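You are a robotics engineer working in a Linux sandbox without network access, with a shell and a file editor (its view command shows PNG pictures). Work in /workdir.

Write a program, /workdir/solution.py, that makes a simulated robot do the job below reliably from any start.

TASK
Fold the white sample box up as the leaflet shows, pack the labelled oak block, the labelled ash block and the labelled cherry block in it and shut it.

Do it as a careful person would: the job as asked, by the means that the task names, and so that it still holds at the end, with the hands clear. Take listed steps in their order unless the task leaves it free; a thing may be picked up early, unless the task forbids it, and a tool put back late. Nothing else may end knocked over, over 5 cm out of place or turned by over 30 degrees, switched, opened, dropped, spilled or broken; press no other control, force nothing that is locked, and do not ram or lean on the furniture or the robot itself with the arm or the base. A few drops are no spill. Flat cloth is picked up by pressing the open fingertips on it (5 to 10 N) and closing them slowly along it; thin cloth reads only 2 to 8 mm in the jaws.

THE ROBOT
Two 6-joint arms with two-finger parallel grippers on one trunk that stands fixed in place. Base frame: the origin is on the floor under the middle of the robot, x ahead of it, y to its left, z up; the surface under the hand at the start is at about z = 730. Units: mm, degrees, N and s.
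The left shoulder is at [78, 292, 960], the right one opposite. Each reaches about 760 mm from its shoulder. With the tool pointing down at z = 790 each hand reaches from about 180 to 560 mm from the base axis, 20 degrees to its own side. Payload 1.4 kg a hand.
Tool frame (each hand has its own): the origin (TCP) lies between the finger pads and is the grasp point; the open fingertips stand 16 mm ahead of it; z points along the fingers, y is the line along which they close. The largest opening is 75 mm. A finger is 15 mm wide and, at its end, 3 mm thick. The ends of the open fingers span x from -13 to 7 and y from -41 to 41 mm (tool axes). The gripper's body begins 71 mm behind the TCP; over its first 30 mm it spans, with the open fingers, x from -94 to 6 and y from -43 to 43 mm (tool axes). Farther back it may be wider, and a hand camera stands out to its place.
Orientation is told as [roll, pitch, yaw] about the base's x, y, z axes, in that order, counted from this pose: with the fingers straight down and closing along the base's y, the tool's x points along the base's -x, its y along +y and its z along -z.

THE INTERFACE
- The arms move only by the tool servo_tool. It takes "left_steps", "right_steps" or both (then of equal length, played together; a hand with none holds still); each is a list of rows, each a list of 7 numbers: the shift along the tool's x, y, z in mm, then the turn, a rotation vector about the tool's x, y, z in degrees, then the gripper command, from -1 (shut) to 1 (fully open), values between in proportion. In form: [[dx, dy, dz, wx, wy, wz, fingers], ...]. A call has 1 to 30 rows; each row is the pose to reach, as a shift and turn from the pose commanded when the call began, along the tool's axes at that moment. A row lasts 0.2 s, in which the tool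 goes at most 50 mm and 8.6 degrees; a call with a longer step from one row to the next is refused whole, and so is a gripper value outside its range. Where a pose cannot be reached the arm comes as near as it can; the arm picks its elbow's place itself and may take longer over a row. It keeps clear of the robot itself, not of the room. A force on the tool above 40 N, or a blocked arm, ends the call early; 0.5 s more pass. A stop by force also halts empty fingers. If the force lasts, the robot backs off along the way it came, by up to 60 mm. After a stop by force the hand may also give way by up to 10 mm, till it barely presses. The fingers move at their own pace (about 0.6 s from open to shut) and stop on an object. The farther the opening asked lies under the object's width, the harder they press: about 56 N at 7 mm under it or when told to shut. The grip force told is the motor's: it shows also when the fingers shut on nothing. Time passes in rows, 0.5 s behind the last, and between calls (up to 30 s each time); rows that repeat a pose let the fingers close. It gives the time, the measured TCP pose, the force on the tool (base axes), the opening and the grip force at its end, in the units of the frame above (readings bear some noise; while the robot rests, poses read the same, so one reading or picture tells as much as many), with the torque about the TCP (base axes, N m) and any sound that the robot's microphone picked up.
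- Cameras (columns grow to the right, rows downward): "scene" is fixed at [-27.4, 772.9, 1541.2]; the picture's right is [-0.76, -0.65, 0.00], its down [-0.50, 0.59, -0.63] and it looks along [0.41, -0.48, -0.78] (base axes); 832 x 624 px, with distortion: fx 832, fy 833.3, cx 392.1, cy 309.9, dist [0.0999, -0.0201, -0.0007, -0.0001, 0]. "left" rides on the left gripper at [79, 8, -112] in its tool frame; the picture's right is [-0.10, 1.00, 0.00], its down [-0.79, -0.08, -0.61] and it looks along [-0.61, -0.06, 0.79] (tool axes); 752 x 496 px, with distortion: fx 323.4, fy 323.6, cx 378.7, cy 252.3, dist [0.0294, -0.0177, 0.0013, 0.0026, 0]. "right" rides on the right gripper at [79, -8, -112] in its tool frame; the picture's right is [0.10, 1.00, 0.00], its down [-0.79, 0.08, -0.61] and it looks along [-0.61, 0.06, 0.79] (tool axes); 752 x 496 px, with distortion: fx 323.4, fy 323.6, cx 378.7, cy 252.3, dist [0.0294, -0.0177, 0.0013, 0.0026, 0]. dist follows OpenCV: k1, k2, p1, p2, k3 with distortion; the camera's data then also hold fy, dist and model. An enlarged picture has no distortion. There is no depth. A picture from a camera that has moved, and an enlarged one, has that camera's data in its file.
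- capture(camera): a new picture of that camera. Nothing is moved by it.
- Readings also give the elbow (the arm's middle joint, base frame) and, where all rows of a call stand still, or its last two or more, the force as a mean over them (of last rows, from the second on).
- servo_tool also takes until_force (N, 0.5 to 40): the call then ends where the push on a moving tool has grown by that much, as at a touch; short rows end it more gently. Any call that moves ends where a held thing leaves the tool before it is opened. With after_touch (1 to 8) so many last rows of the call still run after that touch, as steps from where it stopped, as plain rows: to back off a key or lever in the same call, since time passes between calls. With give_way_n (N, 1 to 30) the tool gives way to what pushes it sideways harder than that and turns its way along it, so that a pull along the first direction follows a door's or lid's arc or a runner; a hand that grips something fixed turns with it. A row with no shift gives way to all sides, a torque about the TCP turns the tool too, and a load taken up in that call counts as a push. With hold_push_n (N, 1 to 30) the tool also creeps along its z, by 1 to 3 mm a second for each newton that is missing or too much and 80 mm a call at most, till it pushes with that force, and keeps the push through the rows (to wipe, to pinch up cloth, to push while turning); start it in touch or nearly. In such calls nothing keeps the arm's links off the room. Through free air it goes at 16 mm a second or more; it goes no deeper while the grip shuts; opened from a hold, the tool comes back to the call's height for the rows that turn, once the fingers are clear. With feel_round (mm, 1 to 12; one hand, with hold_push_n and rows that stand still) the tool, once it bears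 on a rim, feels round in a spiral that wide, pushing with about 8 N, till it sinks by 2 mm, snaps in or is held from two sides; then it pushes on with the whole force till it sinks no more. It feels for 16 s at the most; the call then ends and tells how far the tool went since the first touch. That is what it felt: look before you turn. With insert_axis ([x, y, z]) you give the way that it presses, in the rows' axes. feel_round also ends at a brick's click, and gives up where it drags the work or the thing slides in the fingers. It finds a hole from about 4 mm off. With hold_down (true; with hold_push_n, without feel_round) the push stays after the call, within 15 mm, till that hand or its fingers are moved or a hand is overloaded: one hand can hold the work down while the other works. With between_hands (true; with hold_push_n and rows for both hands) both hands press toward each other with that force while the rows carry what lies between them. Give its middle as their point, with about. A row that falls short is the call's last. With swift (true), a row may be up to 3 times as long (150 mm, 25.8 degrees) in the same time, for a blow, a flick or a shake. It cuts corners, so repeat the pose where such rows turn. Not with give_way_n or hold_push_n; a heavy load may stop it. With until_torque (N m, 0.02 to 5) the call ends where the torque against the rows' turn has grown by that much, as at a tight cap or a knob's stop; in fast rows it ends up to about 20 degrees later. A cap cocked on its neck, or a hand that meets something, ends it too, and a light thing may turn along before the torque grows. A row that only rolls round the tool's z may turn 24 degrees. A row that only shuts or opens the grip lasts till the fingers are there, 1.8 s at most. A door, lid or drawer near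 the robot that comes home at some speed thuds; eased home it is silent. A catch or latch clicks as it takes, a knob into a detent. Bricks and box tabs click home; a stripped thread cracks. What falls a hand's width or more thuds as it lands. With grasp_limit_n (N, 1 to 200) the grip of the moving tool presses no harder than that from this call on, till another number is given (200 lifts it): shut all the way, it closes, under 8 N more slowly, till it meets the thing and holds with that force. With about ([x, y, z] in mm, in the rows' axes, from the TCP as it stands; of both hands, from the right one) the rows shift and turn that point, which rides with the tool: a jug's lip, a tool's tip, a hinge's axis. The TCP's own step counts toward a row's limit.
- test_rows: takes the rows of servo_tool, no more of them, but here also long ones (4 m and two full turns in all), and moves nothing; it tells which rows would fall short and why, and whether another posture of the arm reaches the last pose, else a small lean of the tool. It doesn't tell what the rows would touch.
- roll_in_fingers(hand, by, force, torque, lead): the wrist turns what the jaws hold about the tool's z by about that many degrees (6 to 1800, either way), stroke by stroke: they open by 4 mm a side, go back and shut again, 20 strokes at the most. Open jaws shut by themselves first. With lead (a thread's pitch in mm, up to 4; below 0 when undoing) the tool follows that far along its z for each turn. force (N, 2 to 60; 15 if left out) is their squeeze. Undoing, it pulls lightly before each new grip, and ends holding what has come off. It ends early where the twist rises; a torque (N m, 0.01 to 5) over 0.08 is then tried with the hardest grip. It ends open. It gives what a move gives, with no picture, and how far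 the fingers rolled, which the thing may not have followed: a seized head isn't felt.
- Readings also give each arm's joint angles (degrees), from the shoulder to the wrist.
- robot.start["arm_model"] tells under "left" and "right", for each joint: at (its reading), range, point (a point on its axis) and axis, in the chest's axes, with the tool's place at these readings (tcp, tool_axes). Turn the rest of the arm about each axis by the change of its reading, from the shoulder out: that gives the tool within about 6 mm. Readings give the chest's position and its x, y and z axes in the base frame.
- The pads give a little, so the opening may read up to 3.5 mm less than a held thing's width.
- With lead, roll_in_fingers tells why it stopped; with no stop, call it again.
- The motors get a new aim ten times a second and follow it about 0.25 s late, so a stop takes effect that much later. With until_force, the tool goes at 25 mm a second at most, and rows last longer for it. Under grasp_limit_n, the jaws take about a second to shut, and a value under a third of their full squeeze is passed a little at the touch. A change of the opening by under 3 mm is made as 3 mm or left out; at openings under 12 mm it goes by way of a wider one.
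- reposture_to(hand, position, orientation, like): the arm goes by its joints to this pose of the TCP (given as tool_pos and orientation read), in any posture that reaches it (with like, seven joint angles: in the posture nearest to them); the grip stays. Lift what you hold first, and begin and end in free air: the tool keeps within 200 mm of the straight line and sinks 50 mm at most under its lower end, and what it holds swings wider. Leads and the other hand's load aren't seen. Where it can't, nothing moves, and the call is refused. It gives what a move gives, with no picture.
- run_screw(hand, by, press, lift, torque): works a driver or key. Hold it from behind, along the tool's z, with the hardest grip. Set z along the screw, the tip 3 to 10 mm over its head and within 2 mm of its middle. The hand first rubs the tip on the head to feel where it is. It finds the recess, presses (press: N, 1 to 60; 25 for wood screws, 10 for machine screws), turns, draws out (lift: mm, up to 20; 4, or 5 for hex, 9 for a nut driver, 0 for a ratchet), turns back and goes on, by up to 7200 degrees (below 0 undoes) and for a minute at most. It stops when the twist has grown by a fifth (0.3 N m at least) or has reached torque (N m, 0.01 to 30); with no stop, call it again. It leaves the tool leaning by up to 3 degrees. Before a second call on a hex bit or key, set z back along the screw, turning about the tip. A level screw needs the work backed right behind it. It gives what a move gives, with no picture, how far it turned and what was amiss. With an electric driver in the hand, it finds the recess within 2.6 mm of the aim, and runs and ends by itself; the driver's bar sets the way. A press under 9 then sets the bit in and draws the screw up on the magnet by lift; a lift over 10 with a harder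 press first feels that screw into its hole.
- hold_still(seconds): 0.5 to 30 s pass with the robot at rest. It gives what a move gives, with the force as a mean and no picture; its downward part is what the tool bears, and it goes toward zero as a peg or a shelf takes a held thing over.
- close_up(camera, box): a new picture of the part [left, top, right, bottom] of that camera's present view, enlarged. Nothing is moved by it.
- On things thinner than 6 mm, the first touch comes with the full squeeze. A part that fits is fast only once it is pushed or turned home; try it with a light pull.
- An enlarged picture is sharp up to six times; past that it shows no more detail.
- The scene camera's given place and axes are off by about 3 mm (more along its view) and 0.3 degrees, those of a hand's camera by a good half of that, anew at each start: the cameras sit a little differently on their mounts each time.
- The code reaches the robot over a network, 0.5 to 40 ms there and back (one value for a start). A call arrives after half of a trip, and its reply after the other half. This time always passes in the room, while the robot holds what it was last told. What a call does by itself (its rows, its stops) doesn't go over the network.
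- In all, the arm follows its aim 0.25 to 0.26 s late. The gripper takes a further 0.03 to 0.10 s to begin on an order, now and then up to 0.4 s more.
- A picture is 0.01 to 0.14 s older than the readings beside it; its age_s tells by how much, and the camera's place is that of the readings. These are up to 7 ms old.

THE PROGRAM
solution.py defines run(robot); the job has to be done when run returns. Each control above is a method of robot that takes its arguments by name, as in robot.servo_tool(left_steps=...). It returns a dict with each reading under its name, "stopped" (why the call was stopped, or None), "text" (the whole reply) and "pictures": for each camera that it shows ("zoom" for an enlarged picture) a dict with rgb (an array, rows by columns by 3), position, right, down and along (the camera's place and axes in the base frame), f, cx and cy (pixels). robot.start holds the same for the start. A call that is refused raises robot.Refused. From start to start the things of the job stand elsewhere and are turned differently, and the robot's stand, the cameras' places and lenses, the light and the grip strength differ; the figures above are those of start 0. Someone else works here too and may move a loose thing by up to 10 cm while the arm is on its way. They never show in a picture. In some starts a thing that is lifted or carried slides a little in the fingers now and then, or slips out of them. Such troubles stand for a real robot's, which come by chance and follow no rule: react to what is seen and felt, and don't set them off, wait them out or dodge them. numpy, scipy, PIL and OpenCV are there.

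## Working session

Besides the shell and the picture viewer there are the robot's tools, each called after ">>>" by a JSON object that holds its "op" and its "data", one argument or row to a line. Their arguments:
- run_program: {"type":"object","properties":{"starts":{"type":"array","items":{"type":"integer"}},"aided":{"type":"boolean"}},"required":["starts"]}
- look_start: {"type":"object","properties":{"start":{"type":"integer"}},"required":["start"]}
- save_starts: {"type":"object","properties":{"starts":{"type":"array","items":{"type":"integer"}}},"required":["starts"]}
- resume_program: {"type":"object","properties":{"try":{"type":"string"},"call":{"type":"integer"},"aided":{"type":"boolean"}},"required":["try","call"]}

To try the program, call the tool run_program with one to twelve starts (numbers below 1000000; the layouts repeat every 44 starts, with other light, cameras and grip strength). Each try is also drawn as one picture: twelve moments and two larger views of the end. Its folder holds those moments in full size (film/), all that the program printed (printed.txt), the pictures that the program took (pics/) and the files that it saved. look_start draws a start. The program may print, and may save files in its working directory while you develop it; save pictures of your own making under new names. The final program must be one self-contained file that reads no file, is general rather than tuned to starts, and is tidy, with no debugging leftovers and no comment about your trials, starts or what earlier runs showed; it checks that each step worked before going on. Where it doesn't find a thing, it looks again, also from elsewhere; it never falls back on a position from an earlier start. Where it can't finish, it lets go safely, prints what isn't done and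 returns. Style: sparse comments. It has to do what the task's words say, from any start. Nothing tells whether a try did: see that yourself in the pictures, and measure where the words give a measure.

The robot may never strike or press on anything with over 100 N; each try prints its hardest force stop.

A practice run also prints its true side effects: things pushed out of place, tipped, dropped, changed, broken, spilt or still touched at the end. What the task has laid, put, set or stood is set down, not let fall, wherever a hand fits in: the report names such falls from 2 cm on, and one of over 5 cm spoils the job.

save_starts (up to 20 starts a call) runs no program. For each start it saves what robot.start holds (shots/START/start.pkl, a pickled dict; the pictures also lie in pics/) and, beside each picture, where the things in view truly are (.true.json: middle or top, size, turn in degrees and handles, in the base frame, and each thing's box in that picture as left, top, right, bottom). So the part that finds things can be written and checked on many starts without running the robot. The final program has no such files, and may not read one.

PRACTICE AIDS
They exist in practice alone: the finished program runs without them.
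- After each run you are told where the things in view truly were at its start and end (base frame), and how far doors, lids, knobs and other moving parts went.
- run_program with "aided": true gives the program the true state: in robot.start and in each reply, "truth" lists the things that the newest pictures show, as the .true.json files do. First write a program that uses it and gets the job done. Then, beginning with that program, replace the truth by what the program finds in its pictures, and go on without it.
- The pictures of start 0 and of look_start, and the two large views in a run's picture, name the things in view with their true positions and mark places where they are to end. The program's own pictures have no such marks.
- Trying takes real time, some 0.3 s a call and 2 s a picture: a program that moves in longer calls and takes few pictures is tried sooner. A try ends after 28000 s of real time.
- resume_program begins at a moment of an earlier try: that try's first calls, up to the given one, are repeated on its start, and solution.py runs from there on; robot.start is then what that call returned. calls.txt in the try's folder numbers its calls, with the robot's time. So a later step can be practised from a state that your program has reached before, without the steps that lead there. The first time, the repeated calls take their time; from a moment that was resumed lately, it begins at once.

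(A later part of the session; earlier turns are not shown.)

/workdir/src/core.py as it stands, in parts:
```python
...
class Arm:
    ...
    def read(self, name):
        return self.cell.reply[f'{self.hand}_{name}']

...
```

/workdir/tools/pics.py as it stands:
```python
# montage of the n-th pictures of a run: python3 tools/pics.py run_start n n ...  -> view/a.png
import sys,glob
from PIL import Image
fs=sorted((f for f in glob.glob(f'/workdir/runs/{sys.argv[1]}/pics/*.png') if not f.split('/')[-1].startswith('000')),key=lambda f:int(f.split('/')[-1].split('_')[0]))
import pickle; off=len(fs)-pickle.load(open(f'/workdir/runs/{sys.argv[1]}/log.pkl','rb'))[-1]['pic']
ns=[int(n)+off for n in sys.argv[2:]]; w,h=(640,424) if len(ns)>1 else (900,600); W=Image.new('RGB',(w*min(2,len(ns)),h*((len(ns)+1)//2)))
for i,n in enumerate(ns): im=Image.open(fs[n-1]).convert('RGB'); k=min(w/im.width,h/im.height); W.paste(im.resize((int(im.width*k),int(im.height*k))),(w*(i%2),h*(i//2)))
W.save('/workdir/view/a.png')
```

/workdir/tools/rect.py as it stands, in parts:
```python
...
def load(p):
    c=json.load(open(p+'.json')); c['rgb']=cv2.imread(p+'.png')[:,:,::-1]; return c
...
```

View /workdir/view/a.png

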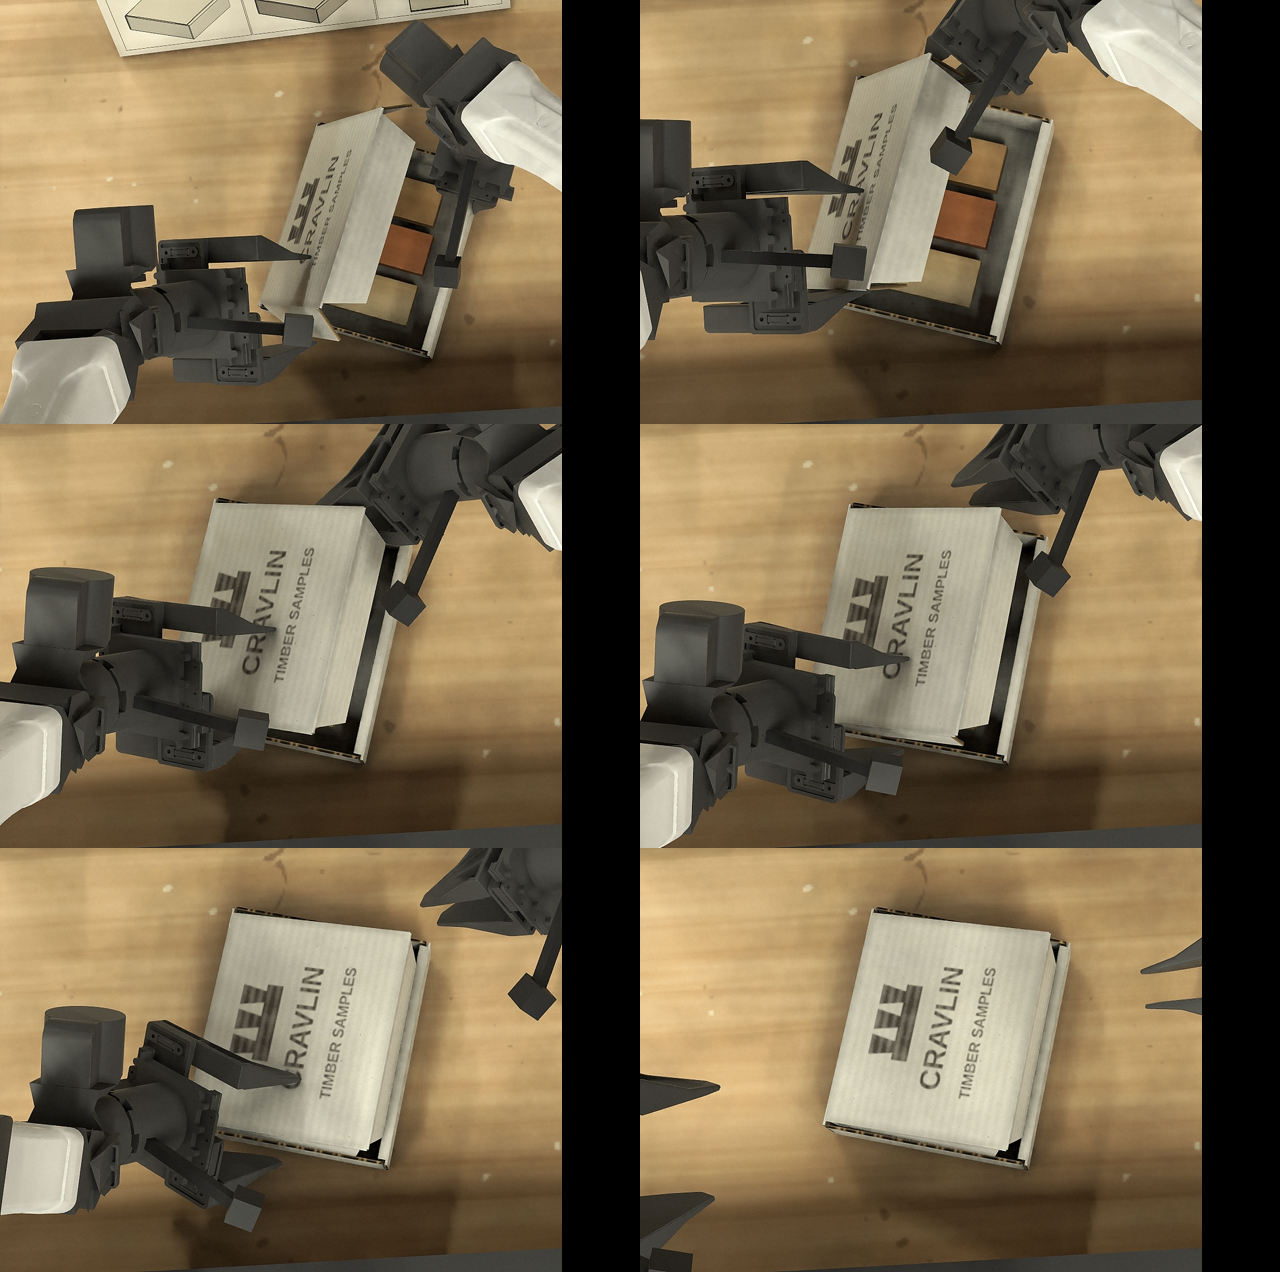

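```bash
cd /workdir; cat > tools/pinches.py <<'E'
# python3 tools/pinches.py RUN [kind] : one line per Pinch/Nip stroke
import sys,re,glob,pickle,numpy as np
TN={'side+':'right side','side-':'left side','wing+':'right lid wing','wing-':'left lid wing','tuck':'lid flap','inner':'inner wall'}
kind=sys.argv[2] if len(sys.argv)>2 else 'Pinch'
rows=[]
for d in sorted(glob.glob(f'/workdir/runs/{sys.argv[1]}_start*')):
    L=pickle.load(open(d+'/log.pkl','rb')); txt=open(d+'/log.txt').read().split('\n'); byn={r['n']:r for r in L}
    def truth(n,name,step):
        while n in byn:
            T={t['name']:t for t in byn[n].get('truth') or []}
            if byn[n]['kind'].startswith(('close_up',)) and 'white sample box '+TN[name] in T and 'white sample box' in T:
                return T['white sample box '+TN[name]]['now'],np.array(T['white sample box']['centre'][:2])
            n+=step
        return np.nan,np.zeros(2)
    for i,l in enumerate(txt):
        m=re.match(r'(\d+) DO (\w+) (\S+) (\w+) \[(.*?)\]',l)
        if not m or m[2]!=kind: continue
        n=int(m[1]); a0,b0=truth(n,m[3],-1); a1,b1=truth(n+1,m[3],1); s=''
        for k in txt[i+1:i+9]:
            if ' check ' in k: break
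            t=re.match(r'(\d+) +(shut|top|over) g (\S+) (\S+) \[(.*?)\] \[(.*?)\]',k)
            if t:
                F=byn[int(t[1])-(t[2]!='shut')].get(m[4]+'_force',[0,0,0])
                s+=' %s %4.1f G%4.1f in%4.0f Fz%3.0f'%(t[2],float(t[3]),float(t[4]),float(t[6].split()[0]),F[2])
            if 'TROUBLE' in k: s+=' T'
        rows.append((m[3][:4],'%s %-5s %s f%2d s%3d %3.0f>%3.0f mv%3.0f%s'%(d.split('start')[1].rjust(2),m[3],m[4][0],float(m[5].split(',')[1]),float(m[5].split(',')[0]),a0,a1,np.linalg.norm(b1-b0),s)))
for r in sorted(rows,key=lambda r:r[0]): print(r[1])
E
python3 tools/pinches.py 085
```

```text
14 side- l f-1 s-60   0>  0 mv  4 shut 67.2 G11.4 in -14 Fz 21 top  0.0 G32.3 in -13 Fz 16
14 side- l f 1 s-60   0>  8 mv  2 shut 65.9 G14.6 in -14 Fz 21 top  0.8 G 0.2 in -12 Fz 15
14 side- l f 1 s-60   8> 10 mv  9 shut 65.7 G15.1 in -14 Fz 21 top 44.1 G14.6 in  -6 Fz 20
14 side- l f 1 s-60  10> 12 mv  8 shut 66.8 G 9.2 in -15 Fz 22 top 44.1 G14.9 in  -6 Fz 18
14 side+ l f 1 s-60   1>  8 mv  3 shut 63.0 G14.3 in -19 Fz 18 top  3.8 G 0.2 in -16 Fz 19
14 side+ l f 1 s-60   8> 10 mv  7 shut 58.6 G 8.0 in -16 Fz 18 top  9.9 G 0.2 in -13 Fz 18
14 side+ l f 1 s-60  10> 11 mv  8 shut 60.5 G15.2 in -18 Fz 18 top 44.1 G14.5 in -17 Fz 16
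16 side- l f 1 s 60   0>  5 mv  2 shut 64.0 G15.3 in -16 Fz 20 top  0.0 G40.4 in -11 Fz 19
16 side- l f 1 s 60   5> 12 mv  3 shut 60.2 G10.7 in -13 Fz 20 top  0.0 G25.7 in  -5 Fz 16
16 side+ l f-1 s 60 nan> 83 mv470 shut 65.0 G14.9 in -18 Fz 17 top  0.0 G 0.1 in -13 Fz 17
16 side+ l f-1 s 60 nan> 83 mv470 shut 64.6 G 9.7 in -19 Fz 18 top 44.2 G16.5 in -13 Fz 18
19 side+ l f-1 s  0   0>  0 mv  3 shut 64.2 G 7.9 in -18 Fz 18 top  0.0 G40.1 in -11 Fz 14
19 side+ l f-1 s 30   0>  0 mv  3 shut 62.8 G10.0 in -17 Fz 17 top  0.0 G33.2 in -10 Fz 15
19 side+ l f-1 s-30   0>  5 mv  2 shut 62.7 G13.9 in -17 Fz 18 top  0.0 G12.6 in -10 Fz 15
19 side+ l f-1 s-30   5>  5 mv  1 shut 66.8 G 8.5 in -19 Fz 16 top  0.0 G40.1 in -12 Fz 15
19 side+ l f-1 s 60   5> 10 mv  4 shut 62.7 G10.9 in -17 Fz 18 top  0.0 G10.0 in -11 Fz 14
19 side+ l f-1 s 60  10> 10 mv 12 shut 64.7 G 8.1 in -19 Fz 15 top 44.3 G13.4 in -13 Fz 15
19 side+ l f-1 s  0  10> 11 mv  9 shut 61.9 G 8.1 in -17 Fz 17 top 44.4 G15.9 in -12 Fz 16
19 side+ l f-1 s-60  11> 60 mv 11 shut 64.8 G 7.9 in -19 Fz 17 top 44.4 G15.6 in -13 Fz 16
19 side- l f 1 s 60   0>  0 mv  3 shut 65.3 G 9.8 in -15 Fz 20 top  0.0 G42.8 in  -9 Fz 16
19 side- l f 1 s 60   0>  0 mv  1 shut 65.8 G10.9 in -15 Fz 21 top  0.0 G40.0 in  -8 Fz 17
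19 side- r f 1 s 60   0>  0 mv  4 shut 65.2 G15.2 in -10 Fz 21 top  0.4 G 0.0 in -11 Fz 16
19 side- l f 1 s 30   0>  4 mv  2 shut 66.9 G15.7 in -18 Fz 21 top  0.0 G40.2 in -12 Fz 16
19 side- l f 1 s 30   4>  6 mv  3 shut 65.7 G 7.5 in -16 Fz 21 top  0.0 G 0.1 in  -7 Fz 17
19 side- r f 1 s 60   6>  5 mv  2 shut 63.6 G17.1 in -11 Fz 21 top  0.0 G33.3 in  -5 Fz 17
19 side- l f 1 s 30   5>  8 mv  1 shut 65.4 G15.6 in -16 Fz 21 top 13.3 G 0.0 in -10 Fz 15
19 side- l f 1 s 30   8> 12 mv  4 shut 66.0 G 7.4 in -16 Fz 19 top 50.8 G 7.7 in  -8 Fz 19
23 side- l f 1 s  0   0> 12 mv  1 shut 68.0 G13.6 in -18 Fz 22 top 64.0 G 9.8 in -19 Fz 21
23 side+ l f-1 s 60 nan> 10 mv492 shut 63.8 G 7.8 in -18 Fz 17 top 60.8 G 8.4 in -22 Fz 18
23 side+ l f-1 s 60  10> 18 mv  1 shut 63.8 G12.1 in -18 Fz 17 top 58.4 G 8.5 in -22 Fz 17
 3 side+ l f-1 s  0 nan> 12 mv413 shut 66.6 G14.0 in -18 Fz 17 top  0.0 G 0.1 in -14 Fz 17
 3 side+ l f-1 s  0 nan> 12 mv413 shut 65.9 G10.1 in -18 Fz 17 top 44.7 G12.1 in -15 Fz 14
 3 side- l f 1 s 60   0> 10 mv  1 shut 61.6 G 8.9 in -14 Fz 21 top 58.7 G10.2 in -15 Fz 22
 3 side- l f 1 s 60  10> 16 mv  2 shut 61.5 G10.5 in -14 Fz 21 top 57.8 G 7.6 in -16 Fz 21
30 side+ l f-1 s  0   0> 10 mv  1 shut 68.8 G13.1 in -19 Fz 17 top  0.0 G 0.0 in  -9 Fz 16
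30 side+ l f-1 s  0  10> 12 mv 14 shut 68.6 G13.4 in -19 Fz 18 top 44.6 G 8.2 in -10 Fz 15
30 side- l f 1 s 60   1> 10 mv  3 shut 59.7 G13.7 in -12 Fz 16 top 57.2 G 9.2 in -15 Fz 21
30 side- l f 1 s 60  10> 15 mv  2 shut 60.0 G11.8 in -12 Fz 22 top 56.2 G 9.8 in -15 Fz 20
35 side+ l f-1 s  0   0>  6 mv  3 shut 65.8 G15.1 in -17 Fz 18 top  0.0 G44.5 in  -9 Fz 13
35 side+ l f-1 s  0   0>  6 mv  3 shut 68.2 G12.8 in -18 Fz 17 top  0.0 G 0.3 in  -7 Fz 13
35 side+ l f-1 s  0   6>  7 mv  3 shut 66.5 G13.8 in -18 Fz 16 top  0.0 G44.5 in -10 Fz 13
35 side+ l f-1 s 30   7>  7 mv 11 shut 63.6 G11.0 in -16 Fz 16 top  0.0 G37.3 in  -4 Fz 12
35 side+ l f-1 s-30   7>  7 mv  9 shut 66.5 G 9.7 in -19 Fz 16 top  0.0 G44.0 in  -7 Fz 13
35 side+ l f-1 s-30   7>  7 mv  9 shut 62.2 G 7.8 in -15 Fz 16 top 44.7 G 8.2 in  -8 Fz 14
35 side+ l f-1 s  0   7>  9 mv  6 shut 67.2 G14.9 in -19 Fz 18 top  0.0 G 0.0 in -10 Fz 12
35 side+ l f-1 s-60   9>  9 mv  9 shut 67.2 G 8.9 in -18 Fz 16 top 44.5 G12.2 in -10 Fz 16
35 side+ l f-1 s-30   9>  9 mv  9 shut 65.8 G 8.1 in -18 Fz 18 top 44.5 G12.7 in  -8 Fz 14
35 side+ l f-1 s-60   9>  9 mv  9 shut 67.8 G 9.1 in -20 Fz 18 top 45.1 G 8.4 in -10 Fz 15
35 side+ r f 1 s-60   9> 10 mv 10 shut 62.2 G 7.3 in -16 Fz 18 top 44.9 G 9.9 in  -9 Fz 15
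35 side- l f 1 s 60   0>  9 mv  1 shut 63.4 G10.7 in -16 Fz 20 top 58.7 G 9.4 in -17 Fz 21
35 side- l f 1 s 60   9> 11 mv  2 shut 59.8 G10.4 in -12 Fz 19 top 10.0 G 0.1 in  -2 Fz 18
35 side- l f 1 s 60  11> 14 mv  4 shut 61.4 G 8.3 in -14 Fz 20 top 44.5 G 8.9 in  -4 Fz 18
41 side- l f 1 s 60   0> 10 mv  1 shut 62.7 G14.9 in -16 Fz 20 top 59.7 G 8.6 in -18 Fz 20
41 side- l f 1 s 60  10> 15 mv  1 shut 61.6 G10.5 in -16 Fz 20 top 52.8 G 9.0 in -14 Fz 21
41 side+ l f-1 s 60   1> 10 mv 43 shut 65.7 G11.0 in -17 Fz 17 top  0.0 G26.3 in -11 Fz 15
41 side+ l f-1 s 60   1> 10 mv 43 shut 65.0 G10.3 in -17 Fz 17 top 43.7 G14.5 in -10 Fz 16
41 side+ l f-1 s 60  10> 59 mv 21 shut 63.8 G 9.1 in -16 Fz 18 top 44.8 G 8.3 in -12 Fz 17
 5 side- l f 1 s  0   0> 12 mv  1 shut 67.6 G14.6 in -17 Fz 21 top 63.2 G 8.7 in -18 Fz 21
 5 side+ l f-1 s 60   1>  9 mv  2 shut 61.1 G14.1 in -16 Fz 16 top 54.6 G 8.0 in -18 Fz 18
 5 side+ l f-1 s 60   9> 13 mv 11 shut 62.9 G11.4 in -18 Fz 17 top 45.0 G11.6 in -15 Fz 15
 7 side+ l f-1 s  0   0>  4 mv  2 shut 67.0 G13.5 in -17 Fz 17 top  0.4 G 0.0 in -14 Fz 17
 7 side+ l f-1 s  0   4>  9 mv  2 shut 65.5 G11.2 in -16 Fz 18 top  0.0 G27.3 in -13 Fz 16
 7 side+ l f-1 s  0   9> 12 mv 12 shut 66.2 G10.2 in -18 Fz 17 top 44.3 G14.2 in -11 Fz 14
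 7 side- l f-1 s-60   0> 12 mv  1 shut 65.2 G13.5 in -16 Fz 21 top 62.3 G 9.0 in -19 Fz 22
 8 side+ l f-1 s  0   0> 60 mv  6 shut 65.9 G13.9 in -16 Fz 17 top 63.3 G 8.3 in -23 Fz 17
 8 side- l f 1 s 60   0> 10 mv  0 shut 62.9 G12.9 in -15 Fz 21 top 60.7 G10.0 in -17 Fz 22
 8 side- l f 1 s 60  10> 17 mv  2 shut 62.2 G13.3 in -15 Fz 21 top 56.6 G 9.2 in -15 Fz 21
 9 side- l f-1 s-30 nan> 12 mv389 shut 68.4 G14.3 in -16 Fz 22 top 64.4 G 9.1 in -18 Fz 22
 9 side+ r f 1 s-60   1>  7 mv  1 shut 67.3 G 9.2 in -20 Fz 18 top  0.0 G 0.0 in -14 Fz 14
 9 side+ r f 1 s-60   7>  9 mv  6 shut 68.8 G10.4 in -22 Fz 17 top  4.0 G 0.1 in -14 Fz 16
 9 side+ r f 1 s-60   9> 10 mv  8 shut 68.4 G 9.5 in -22 Fz 16 top  0.0 G40.5 in -11 Fz 14
19 tuck  l f-1 s  0   0> 11 mv 15 shut 65.8 G15.4 in -26 Fz 17 top  0.0 G 4.7 in -20 Fz 13
19 tuck  l f-1 s  0   0> 11 mv 15 shut 65.9 G12.5 in -28 Fz 18 top 36.7 G13.0 in -14 Fz 15
 7 tuck  l f-1 s  0   0>102 mv 20 shut 69.5 G14.9 in -28 Fz 18 top 61.9 G 7.8 in -26 Fz 17
 9 tuck  l f-1 s  0   0> 45 mv 19 shut 69.5 G11.3 in -26 Fz 16 top 59.0 G 7.9 in -22 Fz 20
19 wing+ l f-1 s  0   0>  0 mv 28 shut 58.6 G11.0 in -21 Fz 16 top  0.0 G46.0 in -19 Fz 14
19 wing+ l f-1 s-30   0>  5 mv  2 shut 59.3 G14.8 in -23 Fz 16 top  0.0 G 3.8 in -20 Fz 14
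19 wing+ l f-1 s-30   5>  7 mv  1 shut 58.1 G 9.7 in -22 Fz 16 top  0.0 G28.4 in -18 Fz 14
19 wing+ l f-1 s-30   7>  7 mv 11 shut 62.4 G13.9 in -25 Fz 17 top  0.0 G34.1 in -16 Fz 11
19 wing+ l f-1 s 30   7>  6 mv 14 shut 61.1 G10.1 in -24 Fz 17 top  0.0 G24.3 in -16 Fz 10
19 wing+ l f-1 s  0   6>  8 mv  2 shut 60.3 G12.1 in -23 Fz 16 top  0.0 G 0.1 in -19 Fz 13
19 wing+ l f-1 s  0   8> 10 mv  6 shut 66.5 G12.6 in -28 Fz 16 top  0.0 G28.5 in -20 Fz 12
19 wing+ l f-1 s-30  10> 10 mv 12 shut 64.0 G10.6 in -26 Fz 16 top 36.4 G 8.6 in -16 Fz 12
19 wing- l f 1 s 30   1>  0 mv  6 shut 62.6 G10.0 in -19 Fz 23 top  0.0 G 9.6 in -14 Fz 16
19 wing- l f 1 s 30   0>  0 mv  5 shut 65.2 G13.7 in -22 Fz 23 top  0.0 G 8.4 in -15 Fz 16
19 wing- l f-1 s  0   0>  0 mv  3 shut 65.1 G16.5 in -21 Fz 24 top  0.0 G45.7 in -18 Fz 15
19 wing- l f-1 s-30   0>  0 mv  3 shut 62.5 G16.1 in -18 Fz 22 top  0.0 G 0.0 in -14 Fz 16
19 wing- l f 1 s  0   0>  0 mv  5 shut 64.0 G17.3 in -19 Fz 22 top  0.0 G29.4 in -14 Fz 14
19 wing- l f 1 s 30   0>  0 mv  5 shut 66.6 G17.2 in -22 Fz 23 top  0.4 G 0.1 in -16 Fz 14
19 wing- l f-1 s-30   0>  8 mv  3 shut 64.3 G16.6 in -22 Fz 20 top  0.0 G32.0 in -12 Fz 16
19 wing- l f-1 s-30   8> 16 mv  1 shut 65.8 G15.3 in -23 Fz 20 top 49.7 G 7.8 in -15 Fz 18
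35 wing+ l f-1 s  0   0>  1 mv  3 shut 64.1 G13.7 in -24 Fz 18 top  0.0 G29.4 in -22 Fz 15
35 wing+ l f 1 s  0   1>  8 mv  1 shut 68.2 G11.2 in -27 Fz 17 top  0.0 G19.9 in -27 Fz 16
35 wing+ l f 1 s  0   8>  8 mv  6 shut 63.9 G 9.5 in -24 Fz 17 top  0.0 G18.5 in -14 Fz 13
35 wing+ l f-1 s-30   8> 10 mv 13 shut 65.5 G15.1 in -25 Fz 17 top 36.4 G14.8 in -17 Fz 12
35 wing+ l f-1 s-30  10> 10 mv 11 shut 65.1 G14.2 in -25 Fz 16 top 36.4 G15.2 in -16 Fz 12
35 wing+ l f-1 s-30  10> 12 mv  8 shut 64.9 G 8.4 in -25 Fz 15 top  0.0 G27.7 in -14 Fz 11
 7 wing+ l f-1 s-30   0>  1 mv  1 shut 67.3 G11.9 in -25 Fz 15 top  0.0 G17.6 in -22 Fz 14
 7 wing+ l f-1 s-30   1> 11 mv  3 shut 66.6 G14.0 in -25 Fz 16 top  0.0 G 0.0 in -21 Fz 12
 7 wing+ l f-1 s-30  11> 17 mv 17 shut 67.0 G 9.8 in -26 Fz 15 top 36.4 G 8.3 in -18 Fz 11
 7 wing- l f-1 s-30   1> 13 mv  1 shut 64.4 G10.6 in -24 Fz 20 top 57.2 G 7.2 in -22 Fz 20
 9 wing+ l f-1 s  0   1>  3 mv  2 shut 63.7 G11.6 in -24 Fz 19 top  0.0 G 0.6 in -23 Fz 18
 9 wing+ l f-1 s  0   3> 13 mv  4 shut 64.1 G 8.4 in -25 Fz 17 top 19.1 G 0.0 in -18 Fz 15
 9 wing- l f 1 s 30   1>  8 mv  2 shut 64.1 G13.3 in -23 Fz 25 top  0.0 G11.0 in -22 Fz 16
 9 wing- l f 1 s 30   8> 20 mv  0 shut 59.0 G13.2 in -19 Fz 25 top 51.8 G 7.8 in -18 Fz 21
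```

```bash
cd /workdir; python3 tools/pinches.py 085 Nip
```

```text
14 side- l f-1 s-60  12> 60 mv  7 over  2.1 G54.1 in -18 Fz  2
14 side+ l f 1 s-60  11> 59 mv  1 over  2.1 G53.6 in -20 Fz  2
16 side- l f 1 s 30  12> 60 mv  4 over  1.9 G54.7 in -19 Fz  2
16 side+ l f-1 s 60 nan> 83 mv470 over  1.9 G55.6 in -24 Fz  3
19 side+ l f-1 s  0  11> 60 mv 11 over  2.0 G60.3 in -17 Fz  0
19 side- l f 1 s 30  12> 60 mv  6 over  2.0 G60.0 in -17 Fz  3
23 side- l f 1 s-60  12> 56 mv 10 over  3.6 G15.5 in -18 Fz  2
23 side+ l f-1 s 60  18> 22 mv 17 over  0.0 G39.1 in -17 Fz -2
23 side+ l f-1 s 60  22> 59 mv  2 over  3.2 G 8.5 in -12 Fz  2
 3 side+ l f-1 s  0  12> 60 mv  6 over  2.1 G50.6 in -19 Fz  1
 3 side- l f 1 s 60  16> 59 mv  5 over  2.4 G20.7 in -18 Fz  2
30 side+ l f-1 s  0  12> 60 mv  4 over  2.1 G53.4 in -19 Fz  1
30 side- l f 1 s 60  15> 60 mv  1 over  2.1 G54.3 in -18 Fz  3
35 side+ l f-1 s-60  10> 60 mv  1 over  1.9 G53.8 in -14 Fz  3
35 side- l f 1 s 60  14> 60 mv  4 over  2.0 G57.9 in -16 Fz  2
41 side- l f 1 s 30  15> 60 mv  4 over  1.9 G53.7 in -18 Fz  2
41 side+ l f-1 s 30  10> 59 mv 21 over  1.9 G54.0 in -18 Fz  2
 5 side- l f 1 s  0  12> 41 mv 22 over  8.4 G13.4 in -21 Fz  3
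 5 side- l f 1 s  0  41> 58 mv  8 over  3.4 G 7.1 in -10 Fz  2
 5 side+ l f-1 s 60  13> 60 mv  3 over  1.9 G51.7 in -16 Fz -0
 7 side+ l f-1 s  0  12> 13 mv 15 over  0.0 G36.7 in -15 Fz -2
 7 side+ l f 1 s 30  13> 60 mv  8 over  2.2 G50.9 in -16 Fz  0
 7 side- l f-1 s-60  12> 60 mv  5 over  2.2 G50.7 in -18 Fz  3
 8 side+ l f-1 s  0   0> 60 mv  6 over  2.2 G50.9 in -20 Fz -0
 8 side- l f 1 s 60  17> 23 mv 12 over  0.0 G39.3 in -13 Fz  2
 8 side- l f 1 s 60  23> 60 mv  6 over  2.2 G22.4 in -15 Fz  2
 9 side- l f-1 s-30  12> 13 mv  7 over  0.0 G40.7 in -17 Fz  1
 9 side- l f-1 s  0  13> 42 mv 27 over  7.9 G15.3 in -24 Fz  2
 9 side- r f-1 s 30  42> 60 mv  2 over  2.2 G53.1 in  -9 Fz  1
 9 side+ r f 1 s-60  10> 60 mv  3 over  2.2 G52.9 in -16 Fz  0
19 tuck  l f-1 s  0  11> 61 mv  2 over  1.9 G60.3 in -14 Fz  1
 7 tuck  l f-1 s  0   0>102 mv 20 over  0.0 G39.5 in -13 Fz -2
 7 tuck  l f-1 s  0   0>102 mv 20 over  2.2 G51.5 in -12 Fz -2
 9 tuck  l f-1 s  0   0> 45 mv 19 over  6.8 G12.0 in -16 Fz  2
 9 tuck  l f-1 s  0  45> 59 mv  5 over  2.9 G10.6 in  -8 Fz  2
19 wing+ l f-1 s-30  10> 11 mv  4 over  0.0 G27.6 in -13 Fz -2
19 wing+ l f-1 s-30  11> 12 mv  4 over  0.0 G 8.3 in -14 Fz -2
19 wing+ l f-1 s-30  12> 11 mv  4 over  0.0 G 6.1 in -13 Fz -2
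19 wing+ l f-1 s-30  11> 60 mv  3 over  2.0 G52.2 in -16 Fz  2
19 wing- l f-1 s  0  16> 61 mv  4 over  2.0 G60.1 in -12 Fz  3
35 wing+ l f-1 s  0  12> 13 mv  4 over  0.0 G14.7 in -13 Fz -1
35 wing+ l f-1 s-30  13> 12 mv  6 over  0.0 G14.7 in -13 Fz -2
35 wing+ l f-1 s-30  12> 12 mv  8 over  0.0 G23.6 in -14 Fz -2
35 wing+ l f 1 s 30  12> 13 mv  4 over  0.0 G 0.2 in -15 Fz -2
35 wing+ l f-1 s  0  13> 12 mv  5 over  0.0 G23.9 in -16 Fz -2
 7 wing+ l f-1 s-30  17> 28 mv 10 over  0.0 G39.6 in -14 Fz -2
 7 wing+ l f-1 s-30  28> 60 mv  8 over  2.5 G19.4 in -12 Fz -1
 7 wing- l f-1 s-30  13> 59 mv  4 over  2.2 G51.0 in -17 Fz  4
 9 wing+ l f-1 s  0  13> 19 mv  9 over  0.0 G40.8 in -14 Fz -2
 9 wing+ l f-1 s  0  19> 60 mv  3 over  2.2 G53.1 in -14 Fz -1
 9 wing- l f 1 s 30  20> 32 mv  4 T
 9 wing- l f-1 s  0  20> 60 mv 12 over  2.2 G52.9 in -19 Fz  6
```

```bash
cd /workdir; python3 - <<'E'
import pickle,numpy as np
for s in (3,14):
    L=pickle.load(open(f'runs/085_start{s}/log.pkl','rb')); last={}
    for d in L:
        for t in d.get('truth') or []:
            if 'block' in t['name'] or 'board' in t['name'] or 'leaflet' in t['name']:
                c=np.array(t['centre'][:2]); n=t['name']
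                if n not in last or np.linalg.norm(c-last[n][0])>1.5: print(s,d['n'],n,c,t.get('yaw'),'prev seen',last.get(n,(0,0))[1])
                last[n]=(c if n not in last or np.linalg.norm(c-last[n][0])>1.5 else last[n][0],d['n'])
E
python3 tools/brief.py 085_start3 | cut -c1-200 | head -50
```

```text
3 1 labelled oak block [250. -31.] 180.0 prev seen 0
3 1 labelled ash block [ 250. -111.] 180.0 prev seen 0
3 1 labelled cherry block [ 250. -191.] 180.0 prev seen 0
3 1 order board [ 250. -111.] 180.0 prev seen 0
3 50 box leaflet [675. 310.] -92.0 prev seen 0
3 474 labelled oak block [275. -61.] 171.0 prev seen 473
3 474 labelled ash block [ 263. -140.] 171.0 prev seen 473
3 474 labelled cherry block [ 251. -219.] 171.0 prev seen 473
3 475 labelled oak block [276. -63.] 171.0 prev seen 474
3 475 labelled ash block [ 263. -142.] 171.0 prev seen 474
3 475 labelled cherry block [ 250. -221.] 171.0 prev seen 474
3 486 order board [ 263. -143.] 170.0 prev seen 459
14 1 labelled oak block [567. -89.] 105.0 prev seen 0
14 1 labelled ash block [ 490. -110.] 105.0 prev seen 0
14 1 labelled cherry block [ 413. -131.] 105.0 prev seen 0
14 1 order board [ 490. -110.] 105.0 prev seen 0
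14 154 labelled oak block [568. -92.] 104.0 prev seen 153
14 154 labelled ash block [ 491. -112.] 104.0 prev seen 153
14 227 order board [ 491. -113.] 104.0 prev seen 42
14 317 box leaflet [867. 322.] -96.0 prev seen 0

0 == finding the things t0 cpu1 wall0 
41 board [ 212.2 -111.9] 0 edge 180 >  
47 == folding the sides up t69 cpu12 wall91 
47 Pinch side+ L [0,-1,0,0] s23 at [356 238 -0] shut 66.6 14; top 0 0.1 p25 side+=8; > side+~7 
70 Pinch side+ L [0,-1,0,0] s24 at [353 237 -0] shut 65.9 10.1; top 44.7 12.1 p31 side+=25; > side+~12 
92 Nip side+ L [0,-1,0,0] s27 at [338 237 -2] over 2.1 50.6 p37 side+=108; > side+~58 
114 Tilt side+ L [-35,-1,-15] s23 at [332 237 -3] wall 2.1 49.2; over 2.2 49 side+=143 be+=-15 fe+=-15; > side+~82 fe+~-0 be+~-0 
135 carry left side+ (0, -1, 0) 28 1 wall 2.1 50.7; > side+~82 
155 Pinch side- L [60,1,0,0] s22 at [371 227 18] shut 61.6 8.9; top 58.7 10.2 p54 side-=28; > side-~9 
176 Pinch side- L [60,1,0,0] s21 at [370 227 18] shut 61.5 10.5; top 57.8 7.6 p60 side-=38; > side-~15 
198 Nip side- L [60,1,0,0] s24 at [368 225 18] !! stopped in row 28 (left hand): the held thing left the to over 2.4 20.7 p66 side-=106; > side-~59 
221 carry left side+ (0, -1, 0) 28 1 wall 2.1 51.1; > side+~83 side-~58 
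241 Tilt side- L [-35,-1,30] s21 at [371 202 28] wall 2.1 50.9; over 2.2 51.4 side-=141 be-=-10 fe-=-10; > side-~83 fe-~-0 be-~-1 
262 == folding the ears in t461 cpu28 wall520 
262 Ear be+ L [-1,0] s26 at [372 195 28] grasp 2.2 31.3; over 2.2 31.8 front=-2 side+=90 be+=161; > be+~93 side+~83 
293 carry left side+ (0, -1, 0) 28 1 wall 2.1 51.1; > side+~82 side-~83 
313 Ear fe+ L [-1,-12] s15 at [377 275 0] grasp 2.2 31.6; over 2.9 35.2 side+=91 fe+=136; > fe+~80 side+~81 
342 Ear be- L [1,0] s26 at [394 272 -6] grasp 2.2 30.6; over 2.2 31.2 side-=88 front=-4 inner=2 be-=165; > be-~93 side-~83 
372 carry left side- (0, 1, 0) 28 1 wall 2.1 51.1; > side+~81 side-~83 
390 Ear fe- L [1,24] s15 at [413 278 -0] grasp 2.2 31.8; over 2.4 32.1 side-=89 fe-=160; > fe-~92 side-~84 
421 == raising the front wall t738 cpu49 wall831 
421 carry left side+ (0, -1, 0) 27 1 wall 2.1 51.4; > side+~83 side-~82 
441 FrontPinch inner L [-15,1,0,0] s2 at [317 227 9] shut 49.7 12.5; slid 46.9 0.1; top 42.8 10.7 p130 inner=28 top=7 side+=84; > inner~9 
465 carry left side+ (0, -1, 0) 28 1 wall 2.1 50.7; > side+~83 side-~83 
485 Raise front R [-15,1,10,14] s20 at [323 180 28] edge 30.7 1.3; up 30.7 1.8 p143 front=30 inner=25 top=12; grasp 2.1 51.1 p144 front=52 inner=9 top=0 side+=81; stood 2.1 51 p145 front=81 side+=79 f
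528 == locking the front wall t962 cpu114 wall1184 
528 carry left side+ (0, -1, 0) 28 1 wall 2.1 50.2; > side+~84 side-~83 
548 Roll front R [-40,1,10,8] s12 at [368 148 36] rolled 43.3 4.1 p160 side-=86 front=86 inner=80 fe-=89 top=53 side+=86 fe+=89; hard 37.8 47.2; hard 37.7 45.6; hard 37.5 45.5; hard 37.4 44.1; hard 37
598 carry left side+ (0, -1, 0) 26 1 wall 2.1 51.4; !! w 1 (row 1: the arm can't take that pose from this postur > side+~83 side-~82 
619 carry left side+ (0, -1, 0) 26 1 wall 2.1 50.3; > side+~83 side-~82 
638 Roll front R [-40,1,10,0] s2 at [397 100 27] rolled 42.7 0.9 p179 side-=92 front=87 inner=83 fe-=115 top=30 fe+=89; hard 26.5 43.8; down 27.9 11.7 p180 front=91 inner=105 fe-=110 top=11 fe+=95; ha
711 carry left side+ (0, -1, 0) 26 1 wall 2.1 51.4; > side+~84 side-~83 
730 carry left side- (0, -1, 0) 27 1 wall 2.1 50.7; > side+~83 side-~83 
751 Roll front R [-40,1,20,0] s6 at [422 131 27] rolled 42.4 0.1 p206 side-=92 front=80 inner=78 fe-=121 fe+=88; hard 23.7 50.8; !! stopped in row 4 (right hand): the arm was blocked (hand  TROUBLE th
797 Roll front R [-40,1,20,8] s8 at [421 135 27] rolled 42.8 1 p215 side-=92 front=87 inner=98 fe-=106 top=22; hard 29.1 51.2; down 29.3 8.2 p216 front=91 inner=104 fe-=102 top=26 fe+=93; hard 8.5 49.
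852 Roll front R [-20,1,20,0] s2 at [421 134 27] rolled 42.4 0 p226 side-=92 front=80 inner=80 fe-=118 fe+=88; hard 24.5 50.9; !! stopped in row 5 (right hand): the arm was blocked (hand  TROUBLE the 
899 carry left side- (0, -1, 0) 26 1 wall 2.1 51.2; > side+~84 side-~83 BAD front:46/52 
919 Roll front L [40,1,0,0] s7 at [363 157 37] rolled 42.6 2.6 p240 side-=92 front=90 inner=94 fe-=113 top=21 side+=85 fe+=90; hard 33.9 50.2; down 34.4 10.2 p241 inner=102 fe-=105 fe+=95; hard 21.6 4
992 END t1821 cpu622 wall3627 mem490
```

```bash
cd /workdir; python3 tools/brief.py 085_start8 | cut -c1-300 | head -44
```

```text
0 == finding the things t0 cpu0 wall0 
42 board [ 307.9 -122 ] -162 edge 180 >  BAD side-:29/0 
48 == folding the sides up t72 cpu11 wall91 
48 Pinch side+ L [0,-1,0,0] s26 at [323 233 2] shut 65.9 13.9; top 63.3 8.3 p25 side+=31; > side+~12 BAD side+:13/31 side-:28/0 fe-:-8/0 
70 Nip side+ L [0,-1,0,0] s27 at [324 233 3] over 2.2 50.9 p31 side+=108; > side+~58 BAD side-:10/0 fe-:-6/0 
91 Tilt side+ L [-35,-1,-15] s23 at [318 232 2] wall 2.2 51; over 2.2 50.8 fe+=-14 side+=142 be+=-14; > side+~82 fe+~-0 be+~-0 BAD side-:8/0 fe-:-6/0 
112 carry left side+ (0, -1, 0) 28 1 wall 2.2 51.5; > side+~82 BAD fe-:-6/0 
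132 Pinch side- L [60,1,0,0] s13 at [340 225 27] shut 62.9 12.9; top 60.7 10 p48 side-=29; > side-~8 
154 Pinch side- L [60,1,0,0] s6 at [338 225 27] shut 62.2 13.3; top 56.6 9.2 p54 side-=39; > side-~15 
175 Nip side- L [60,1,0,0] s15 at [338 224 27] !! stopped in row 25 (left hand): the held thing left the to over 0 39.3 p60 side-=23; > side-~22 
198 Nip side- L [60,1,0,0] s24 at [348 229 30] !! stopped in row 20 (left hand): the held thing left the to !! stopped in row 9 (left hand): the held thing left the too over 2.2 22.4 p66 side-=108; > side-~60 
222 Tilt side- L [-35,-1,15] s8 at [353 227 31] wall 2.2 51; over 2.2 50.8 fe-=-11 side-=141 be-=-11; > side-~83 fe-~-0 be-~-1 
243 == folding the ears in t434 cpu28 wall482 
243 Ear be+ L [-1,0] s26 at [351 225 32] grasp 2.2 50.5; over 2.2 30.9 side+=90 be+=160; > be+~92 side+~82 
274 carry left side+ (0, -1, 0) 28 1 wall 2.2 50.8; > side+~82 side-~82 
293 carry left side- (0, 1, 0) 28 1 wall 2.2 51.5; > side+~82 side-~82 
311 Ear fe+ L [-1,-12] s14 at [405 275 -9] grasp 2.2 31.5; over 3 31.1 fe+=136 side+=90; > fe+~78 side+~82 
341 carry left side+ (0, -1, 0) 27 1 wall 2.2 50.8; > side+~83 side-~83 
361 Ear fe+ L [-1,-12] s12 at [353 277 -0] grasp 2.2 51.1; over 2.6 32.3 front=2 top=2 fe+=145 side+=85; > fe+~86 side+~82 
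392 Ear be- L [1,0] s11 at [353 277 -0] grasp 2.2 30.8; over 2.2 31.3 front=-2 side-=89 be-=165; > be-~92 side-~84 
424 carry left side+ (0, 1, 0) 27 1 wall 2.2 51.2; > side+~82 side-~83 
444 Ear fe- L [1,24] s7 at [396 252 0] grasp 2.2 31.3; over 2.2 31.9 fe-=162 side-=89; > fe-~93 side-~84 
474 == raising the front wall t841 cpu64 wall932 
474 carry left side+ (0, 1, 0) 28 1 wall 2.2 51.3; > side+~83 side-~84 
494 carry left side+ (0, 1, 0) 28 1 wall 2.2 51.4; > side+~82 side-~83 
514 carry left side+ (0, 1, 0) 28 1 wall 2.2 51.3; > side+~82 side-~84 
532 carry left side+ (0, 1, 0) 28 1 wall 2.2 50.8; > side+~82 side-~83 
550 carry left side+ (0, 1, 0) 28 1 wall 2.2 50.7; > side+~82 side-~83 
569 FrontPinch inner L [-15,1,0,0] s-4 at [367 227 -18] shut 53.6 12.4; slid 45.9 0.1; top 43.3 10.2 p163 inner=33 top=4 fe+=94; > inner~12 
593 Raise front R [0,-1,0,14] s8 at [367 225 -18] edge 31.1 2.7; up 30.7 1.9 p171 inner=37 front=20 top=14; grasp 0 36.5 p172 inner=47 front=5 top=3; TROUBLE the front wall is not in the jaws p173 > front~4 inner~47 
629 Raise front R [15,-1,-10,14] s9 at [362 229 -16] edge 30.3 0.9; up 30.3 0.8 p181 inner=78 front=20 top=11; grasp 0 35.1 p182 inner=47 front=5 top=4; TROUBLE the front wall is not in the jaws p183 > front~4 inner~48 BAD be+:84/90 
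662 carry left side+ (0, -1, 0) 28 1 wall 2.2 50.7; > side+~83 side-~71 
683 Raise front R [-15,1,10,14] s18 at [322 202 18] edge 30 0.8; up 30.3 0.6 p196 inner=76 front=20 top=10 side+=83; grasp 0 37.2 p197 inner=47 front=5 top=4; TROUBLE the front wall is not in the jaws p198 > front~3 inner~50 
719 Raise front R [-15,1,10,14] s15 at [321 200 17] edge 30 1.1; up 30.3 1.1 p206 inner=76 front=21 top=10; grasp 0 38.1 p207 inner=47 front=6 top=4; TROUBLE the front wall is not in the jaws p208 > front~4 inner~50 
755 Raise front R [-15,1,10,14] s9 at [321 201 17] edge 29.6 0.6; up 29.6 1.4 p216 inner=76 front=22 top=10; grasp 0 39.3 p217 inner=47 front=6 top=4; TROUBLE the front wall is not in the jaws p218 > front~4 inner~50 
789 carry left side+ (0, -1, 0) 28 1 wall 2.2 50.8; > side+~83 side-~68 
809 Raise front R [15,1,0,14] s8 at [336 204 -18] edge 30.3 1.4; up 30.3 0.7 p231 inner=76 front=24 top=11; grasp 0 39.6 p232 inner=47 front=7 top=4; TROUBLE the front wall is not in the jaws p233 > front~6 inner~50 p237 
848 END t1435 cpu152 wall1728 mem442
```

```bash
cd /workdir; python3 tools/pics.py 085_start8 171 173 196 198; cat src/find.py; awk '$1>=593 && $1<=630' runs/085_start8/log.txt | cut -c1-250
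```

```text
# ---------------------------------------------------------------- the things round the box

SHEET = T(rv((0, 30, 0)) @ np.array([(0, 0, -1), (-1, 0, 0), (0, 1, 0)]), 3 * UP)
SHEET_OUTLINE = mirrored([(209, 0), (209, 300)])


def find_leaflet(views):
    edges = gathered(edges_of(SHEET_OUTLINE, spacing=16))
    frame, score = flat_pose(680, 180, 0), 0.0
    for span, turn, step in (((200, 300), 40, 16), (20, 6, 5)):
        M = frame @ SHEET
        frame, score = search(views, lambda eye: (apply(M, edges.points), edges.along @ M[:3, :3].T), frame, span, turn, step)
    return frame, score


def leaflet_block(frame, width=215):
    return frame @ T(rv((0, 30, 0))), vec(-2, -width, -120), vec(200, width, 310)


def top_view(view, points):
    """The picture's colours at these points, and whether they are in sight."""
    pixels, depth = view.project(points)
    colours = cv2.remap(view.rgb, pixels.astype(np.float32), None, cv2.INTER_LINEAR).astype(np.float32)
    return colours, view.spots(points, UP)[3] > 0


def find_table_edge(cell, views):
    """How far from the robot the table begins: there wood falls off to something darker."""
    xs = np.arange(180.0, cell.box[0, 3] - 50, 3)
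    points = np.stack(np.meshgrid(xs, np.arange(-350.0, 550, 6), [TABLE]), -1)[:, :, 0]
    board, *corners = cell.obstacles['board']
    bare, votes = outside(apply(inv(board), points), *corners) > 25, 0
    for view in views:
        colours, seen = top_view(view, points)
        red, blue, seen = colours[..., 0] + 8, colours[..., 2] + 8, seen & bare
        votes += (seen[:, 4:] & seen[:, :-4] & (red[:, 4:] > 1.35 * red[:, :-4]) & (red[:, 4:] > 1.25 * blue[:, 4:])).sum(0)
    return xs[votes.argmax() + 2] if votes.max() > 40 else xs[0]


Block = namedtuple('Block', 'name pose misfit')
BLOCKS = {'oak': 0.21, 'ash': 0.09, 'cherry': 0.38}  # how much redder than its label each wood is
BLOCK, LABEL, LABEL_PLACE, BOARD = vec(110, 42, 18), vec(50, 18), 20.0, vec(140, 250, 12)


def colour_at(view, frame, xs, ys):
    colours, seen = top_view(view, apply(frame, np.stack(np.meshgrid(xs, ys, [0.0]), -1)[:, :, 0]))
    return np.log(colours[seen] + 8) if seen.any() else np.full((1, 3), np.nan)


def block_under(view, label, misfit):
    """The block that bears this label, if it is one; the label lies nearer to one end."""
    def median(frame, xs, ys):
        return np.median(colour_at(view, frame, xs, ys), 0)
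    paper, rim = colour_at(view, label, np.arange(-22, 23.0), np.arange(-6, 7.0)), np.arange(-20, 21.0, 2)
    white, wood = np.percentile(paper, 85, axis=0), [median(label, rim, (y, y + 2)) for y in (-16, 14)]
    tint = np.nanmean(wood + [white * np.nan], 0) - white if not np.isnan(wood).all() else NONE
    if not (tint[0] - tint[2] > 0.14 and white[1] - np.percentile(paper[:, 1], 8) > 0.35) or np.abs(wood[0] - wood[1]).max() > 0.3:
        return None
    options = []
    for frame in (label, label @ flat_pose(0, 0, 180, 0)):
        along = [np.linalg.norm(median(frame, (x - 1, x, x + 1), rim * 0.7) - white - tint) for x in (-69, -55, -42, 41, 55, 69)]
        options.append((np.nan_to_num(np.minimum(along, 0.5), nan=0.2) @ (1, 1, 1, -1, -1, -1), frame))
    frame = min(options, key=lambda option: option[0])[1]
    name = min(BLOCKS, key=lambda name: abs(BLOCKS[name] - tint[0] + tint[1]))
    return Block(name, frame @ T(p=(-LABEL_PLACE, 0, -BLOCK[2] / 2)), misfit)


def find_blocks(view, middle, span, height):
    """The labelled blocks whose tops are at about this height, round the middle."""
    steps = np.arange(-span, span, 0.7)
    colours, seen = top_view(view, np.stack(np.meshgrid(middle[0] + steps, middle[1] + steps, [height]), -1)[:, :, 0])
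    logs = np.log(cv2.GaussianBlur(colours, (0, 0), 1.5) + 25)
    tint, found = np.where(seen, logs[..., 2] - logs[..., 0], -9), []
    for level in np.arange(-0.7, 0.25, 0.03):
        for contour in cv2.findContours((tint > level).astype(np.uint8), cv2.RETR_LIST, cv2.CHAIN_APPROX_SIMPLE)[0]:
            centre, size, yaw = cv2.minAreaRect(contour)
            misfit = np.abs(np.sort(size)[::-1] * 0.7 - LABEL).sum() + 30 * (1 - cv2.contourArea(contour) / (np.prod(size) + 1))
            if misfit < 12:
                label = flat_pose(*(middle[:2] - span + 0.7 * vec(*centre)), yaw + 90 * (size[1] > size[0]), height)
                found.append(block_under(view, label, misfit))
    return distinct(filter(None, found))


def distinct(blocks):
    kept = []
    for block in sorted(blocks, key=lambda block: block.misfit):
        labels = [apply(other.pose, (LABEL_PLACE, 0, 0)) for other in kept]
        if all(np.linalg.norm(apply(block.pose, (LABEL_PLACE, 0, 0)) - label) > 30 for label in labels):
            kept.append(block)
    return kept
593 check p166 t1072 sup 664 0.92 err [11.4 -8.6 -1.7] inner~12.9+-6.5 | inner=12 top=0 fe+=86 
593 -- ck
593 DO Raise front right [0.0, -1.0, 0.0, 14.0] score 8 hold [ 0. 65.] [ 0.  0. -1.] -14.0 at [367. 225. -18.]
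598   glance p168 [ 0.7  1.3 -0.1] sup 61 0.97
602    touch left -2.4 1.4
606   glance p170 [-3.7 -2.   0.2] sup 68 0.83
610    touch right 3.0 -6.0
611    edge g 31.1 2.7 [94.9  0.8] [64.7  8.2] 
613    up g 30.7 1.9 [61.9 60.1] [32. 67.] p171 inner=37 front=20 top=14
616    grasp g 0.0 36.5 [ 6.3 62. ] [ 6.3 62. ] p172 inner=47 front=5 top=3
616 TROUBLE the front wall is not in the jaws
617    peek p173 
629 check p176 t1122 sup 490 0.87 err [10.2 -8.  -1.4] front~4.7+-0.8 inner~47.3+-6.8 | side-=75 be-=96 be+=90 box(352, 237, -15, 0) 
629 -- ck
629 DO Raise front right [15.0, -1.0, -10.0, 14.0] score 9 hold [25. 50.] [ 0.1 -0.2 -1. ] -14.0 at [362. 229. -16.]
```

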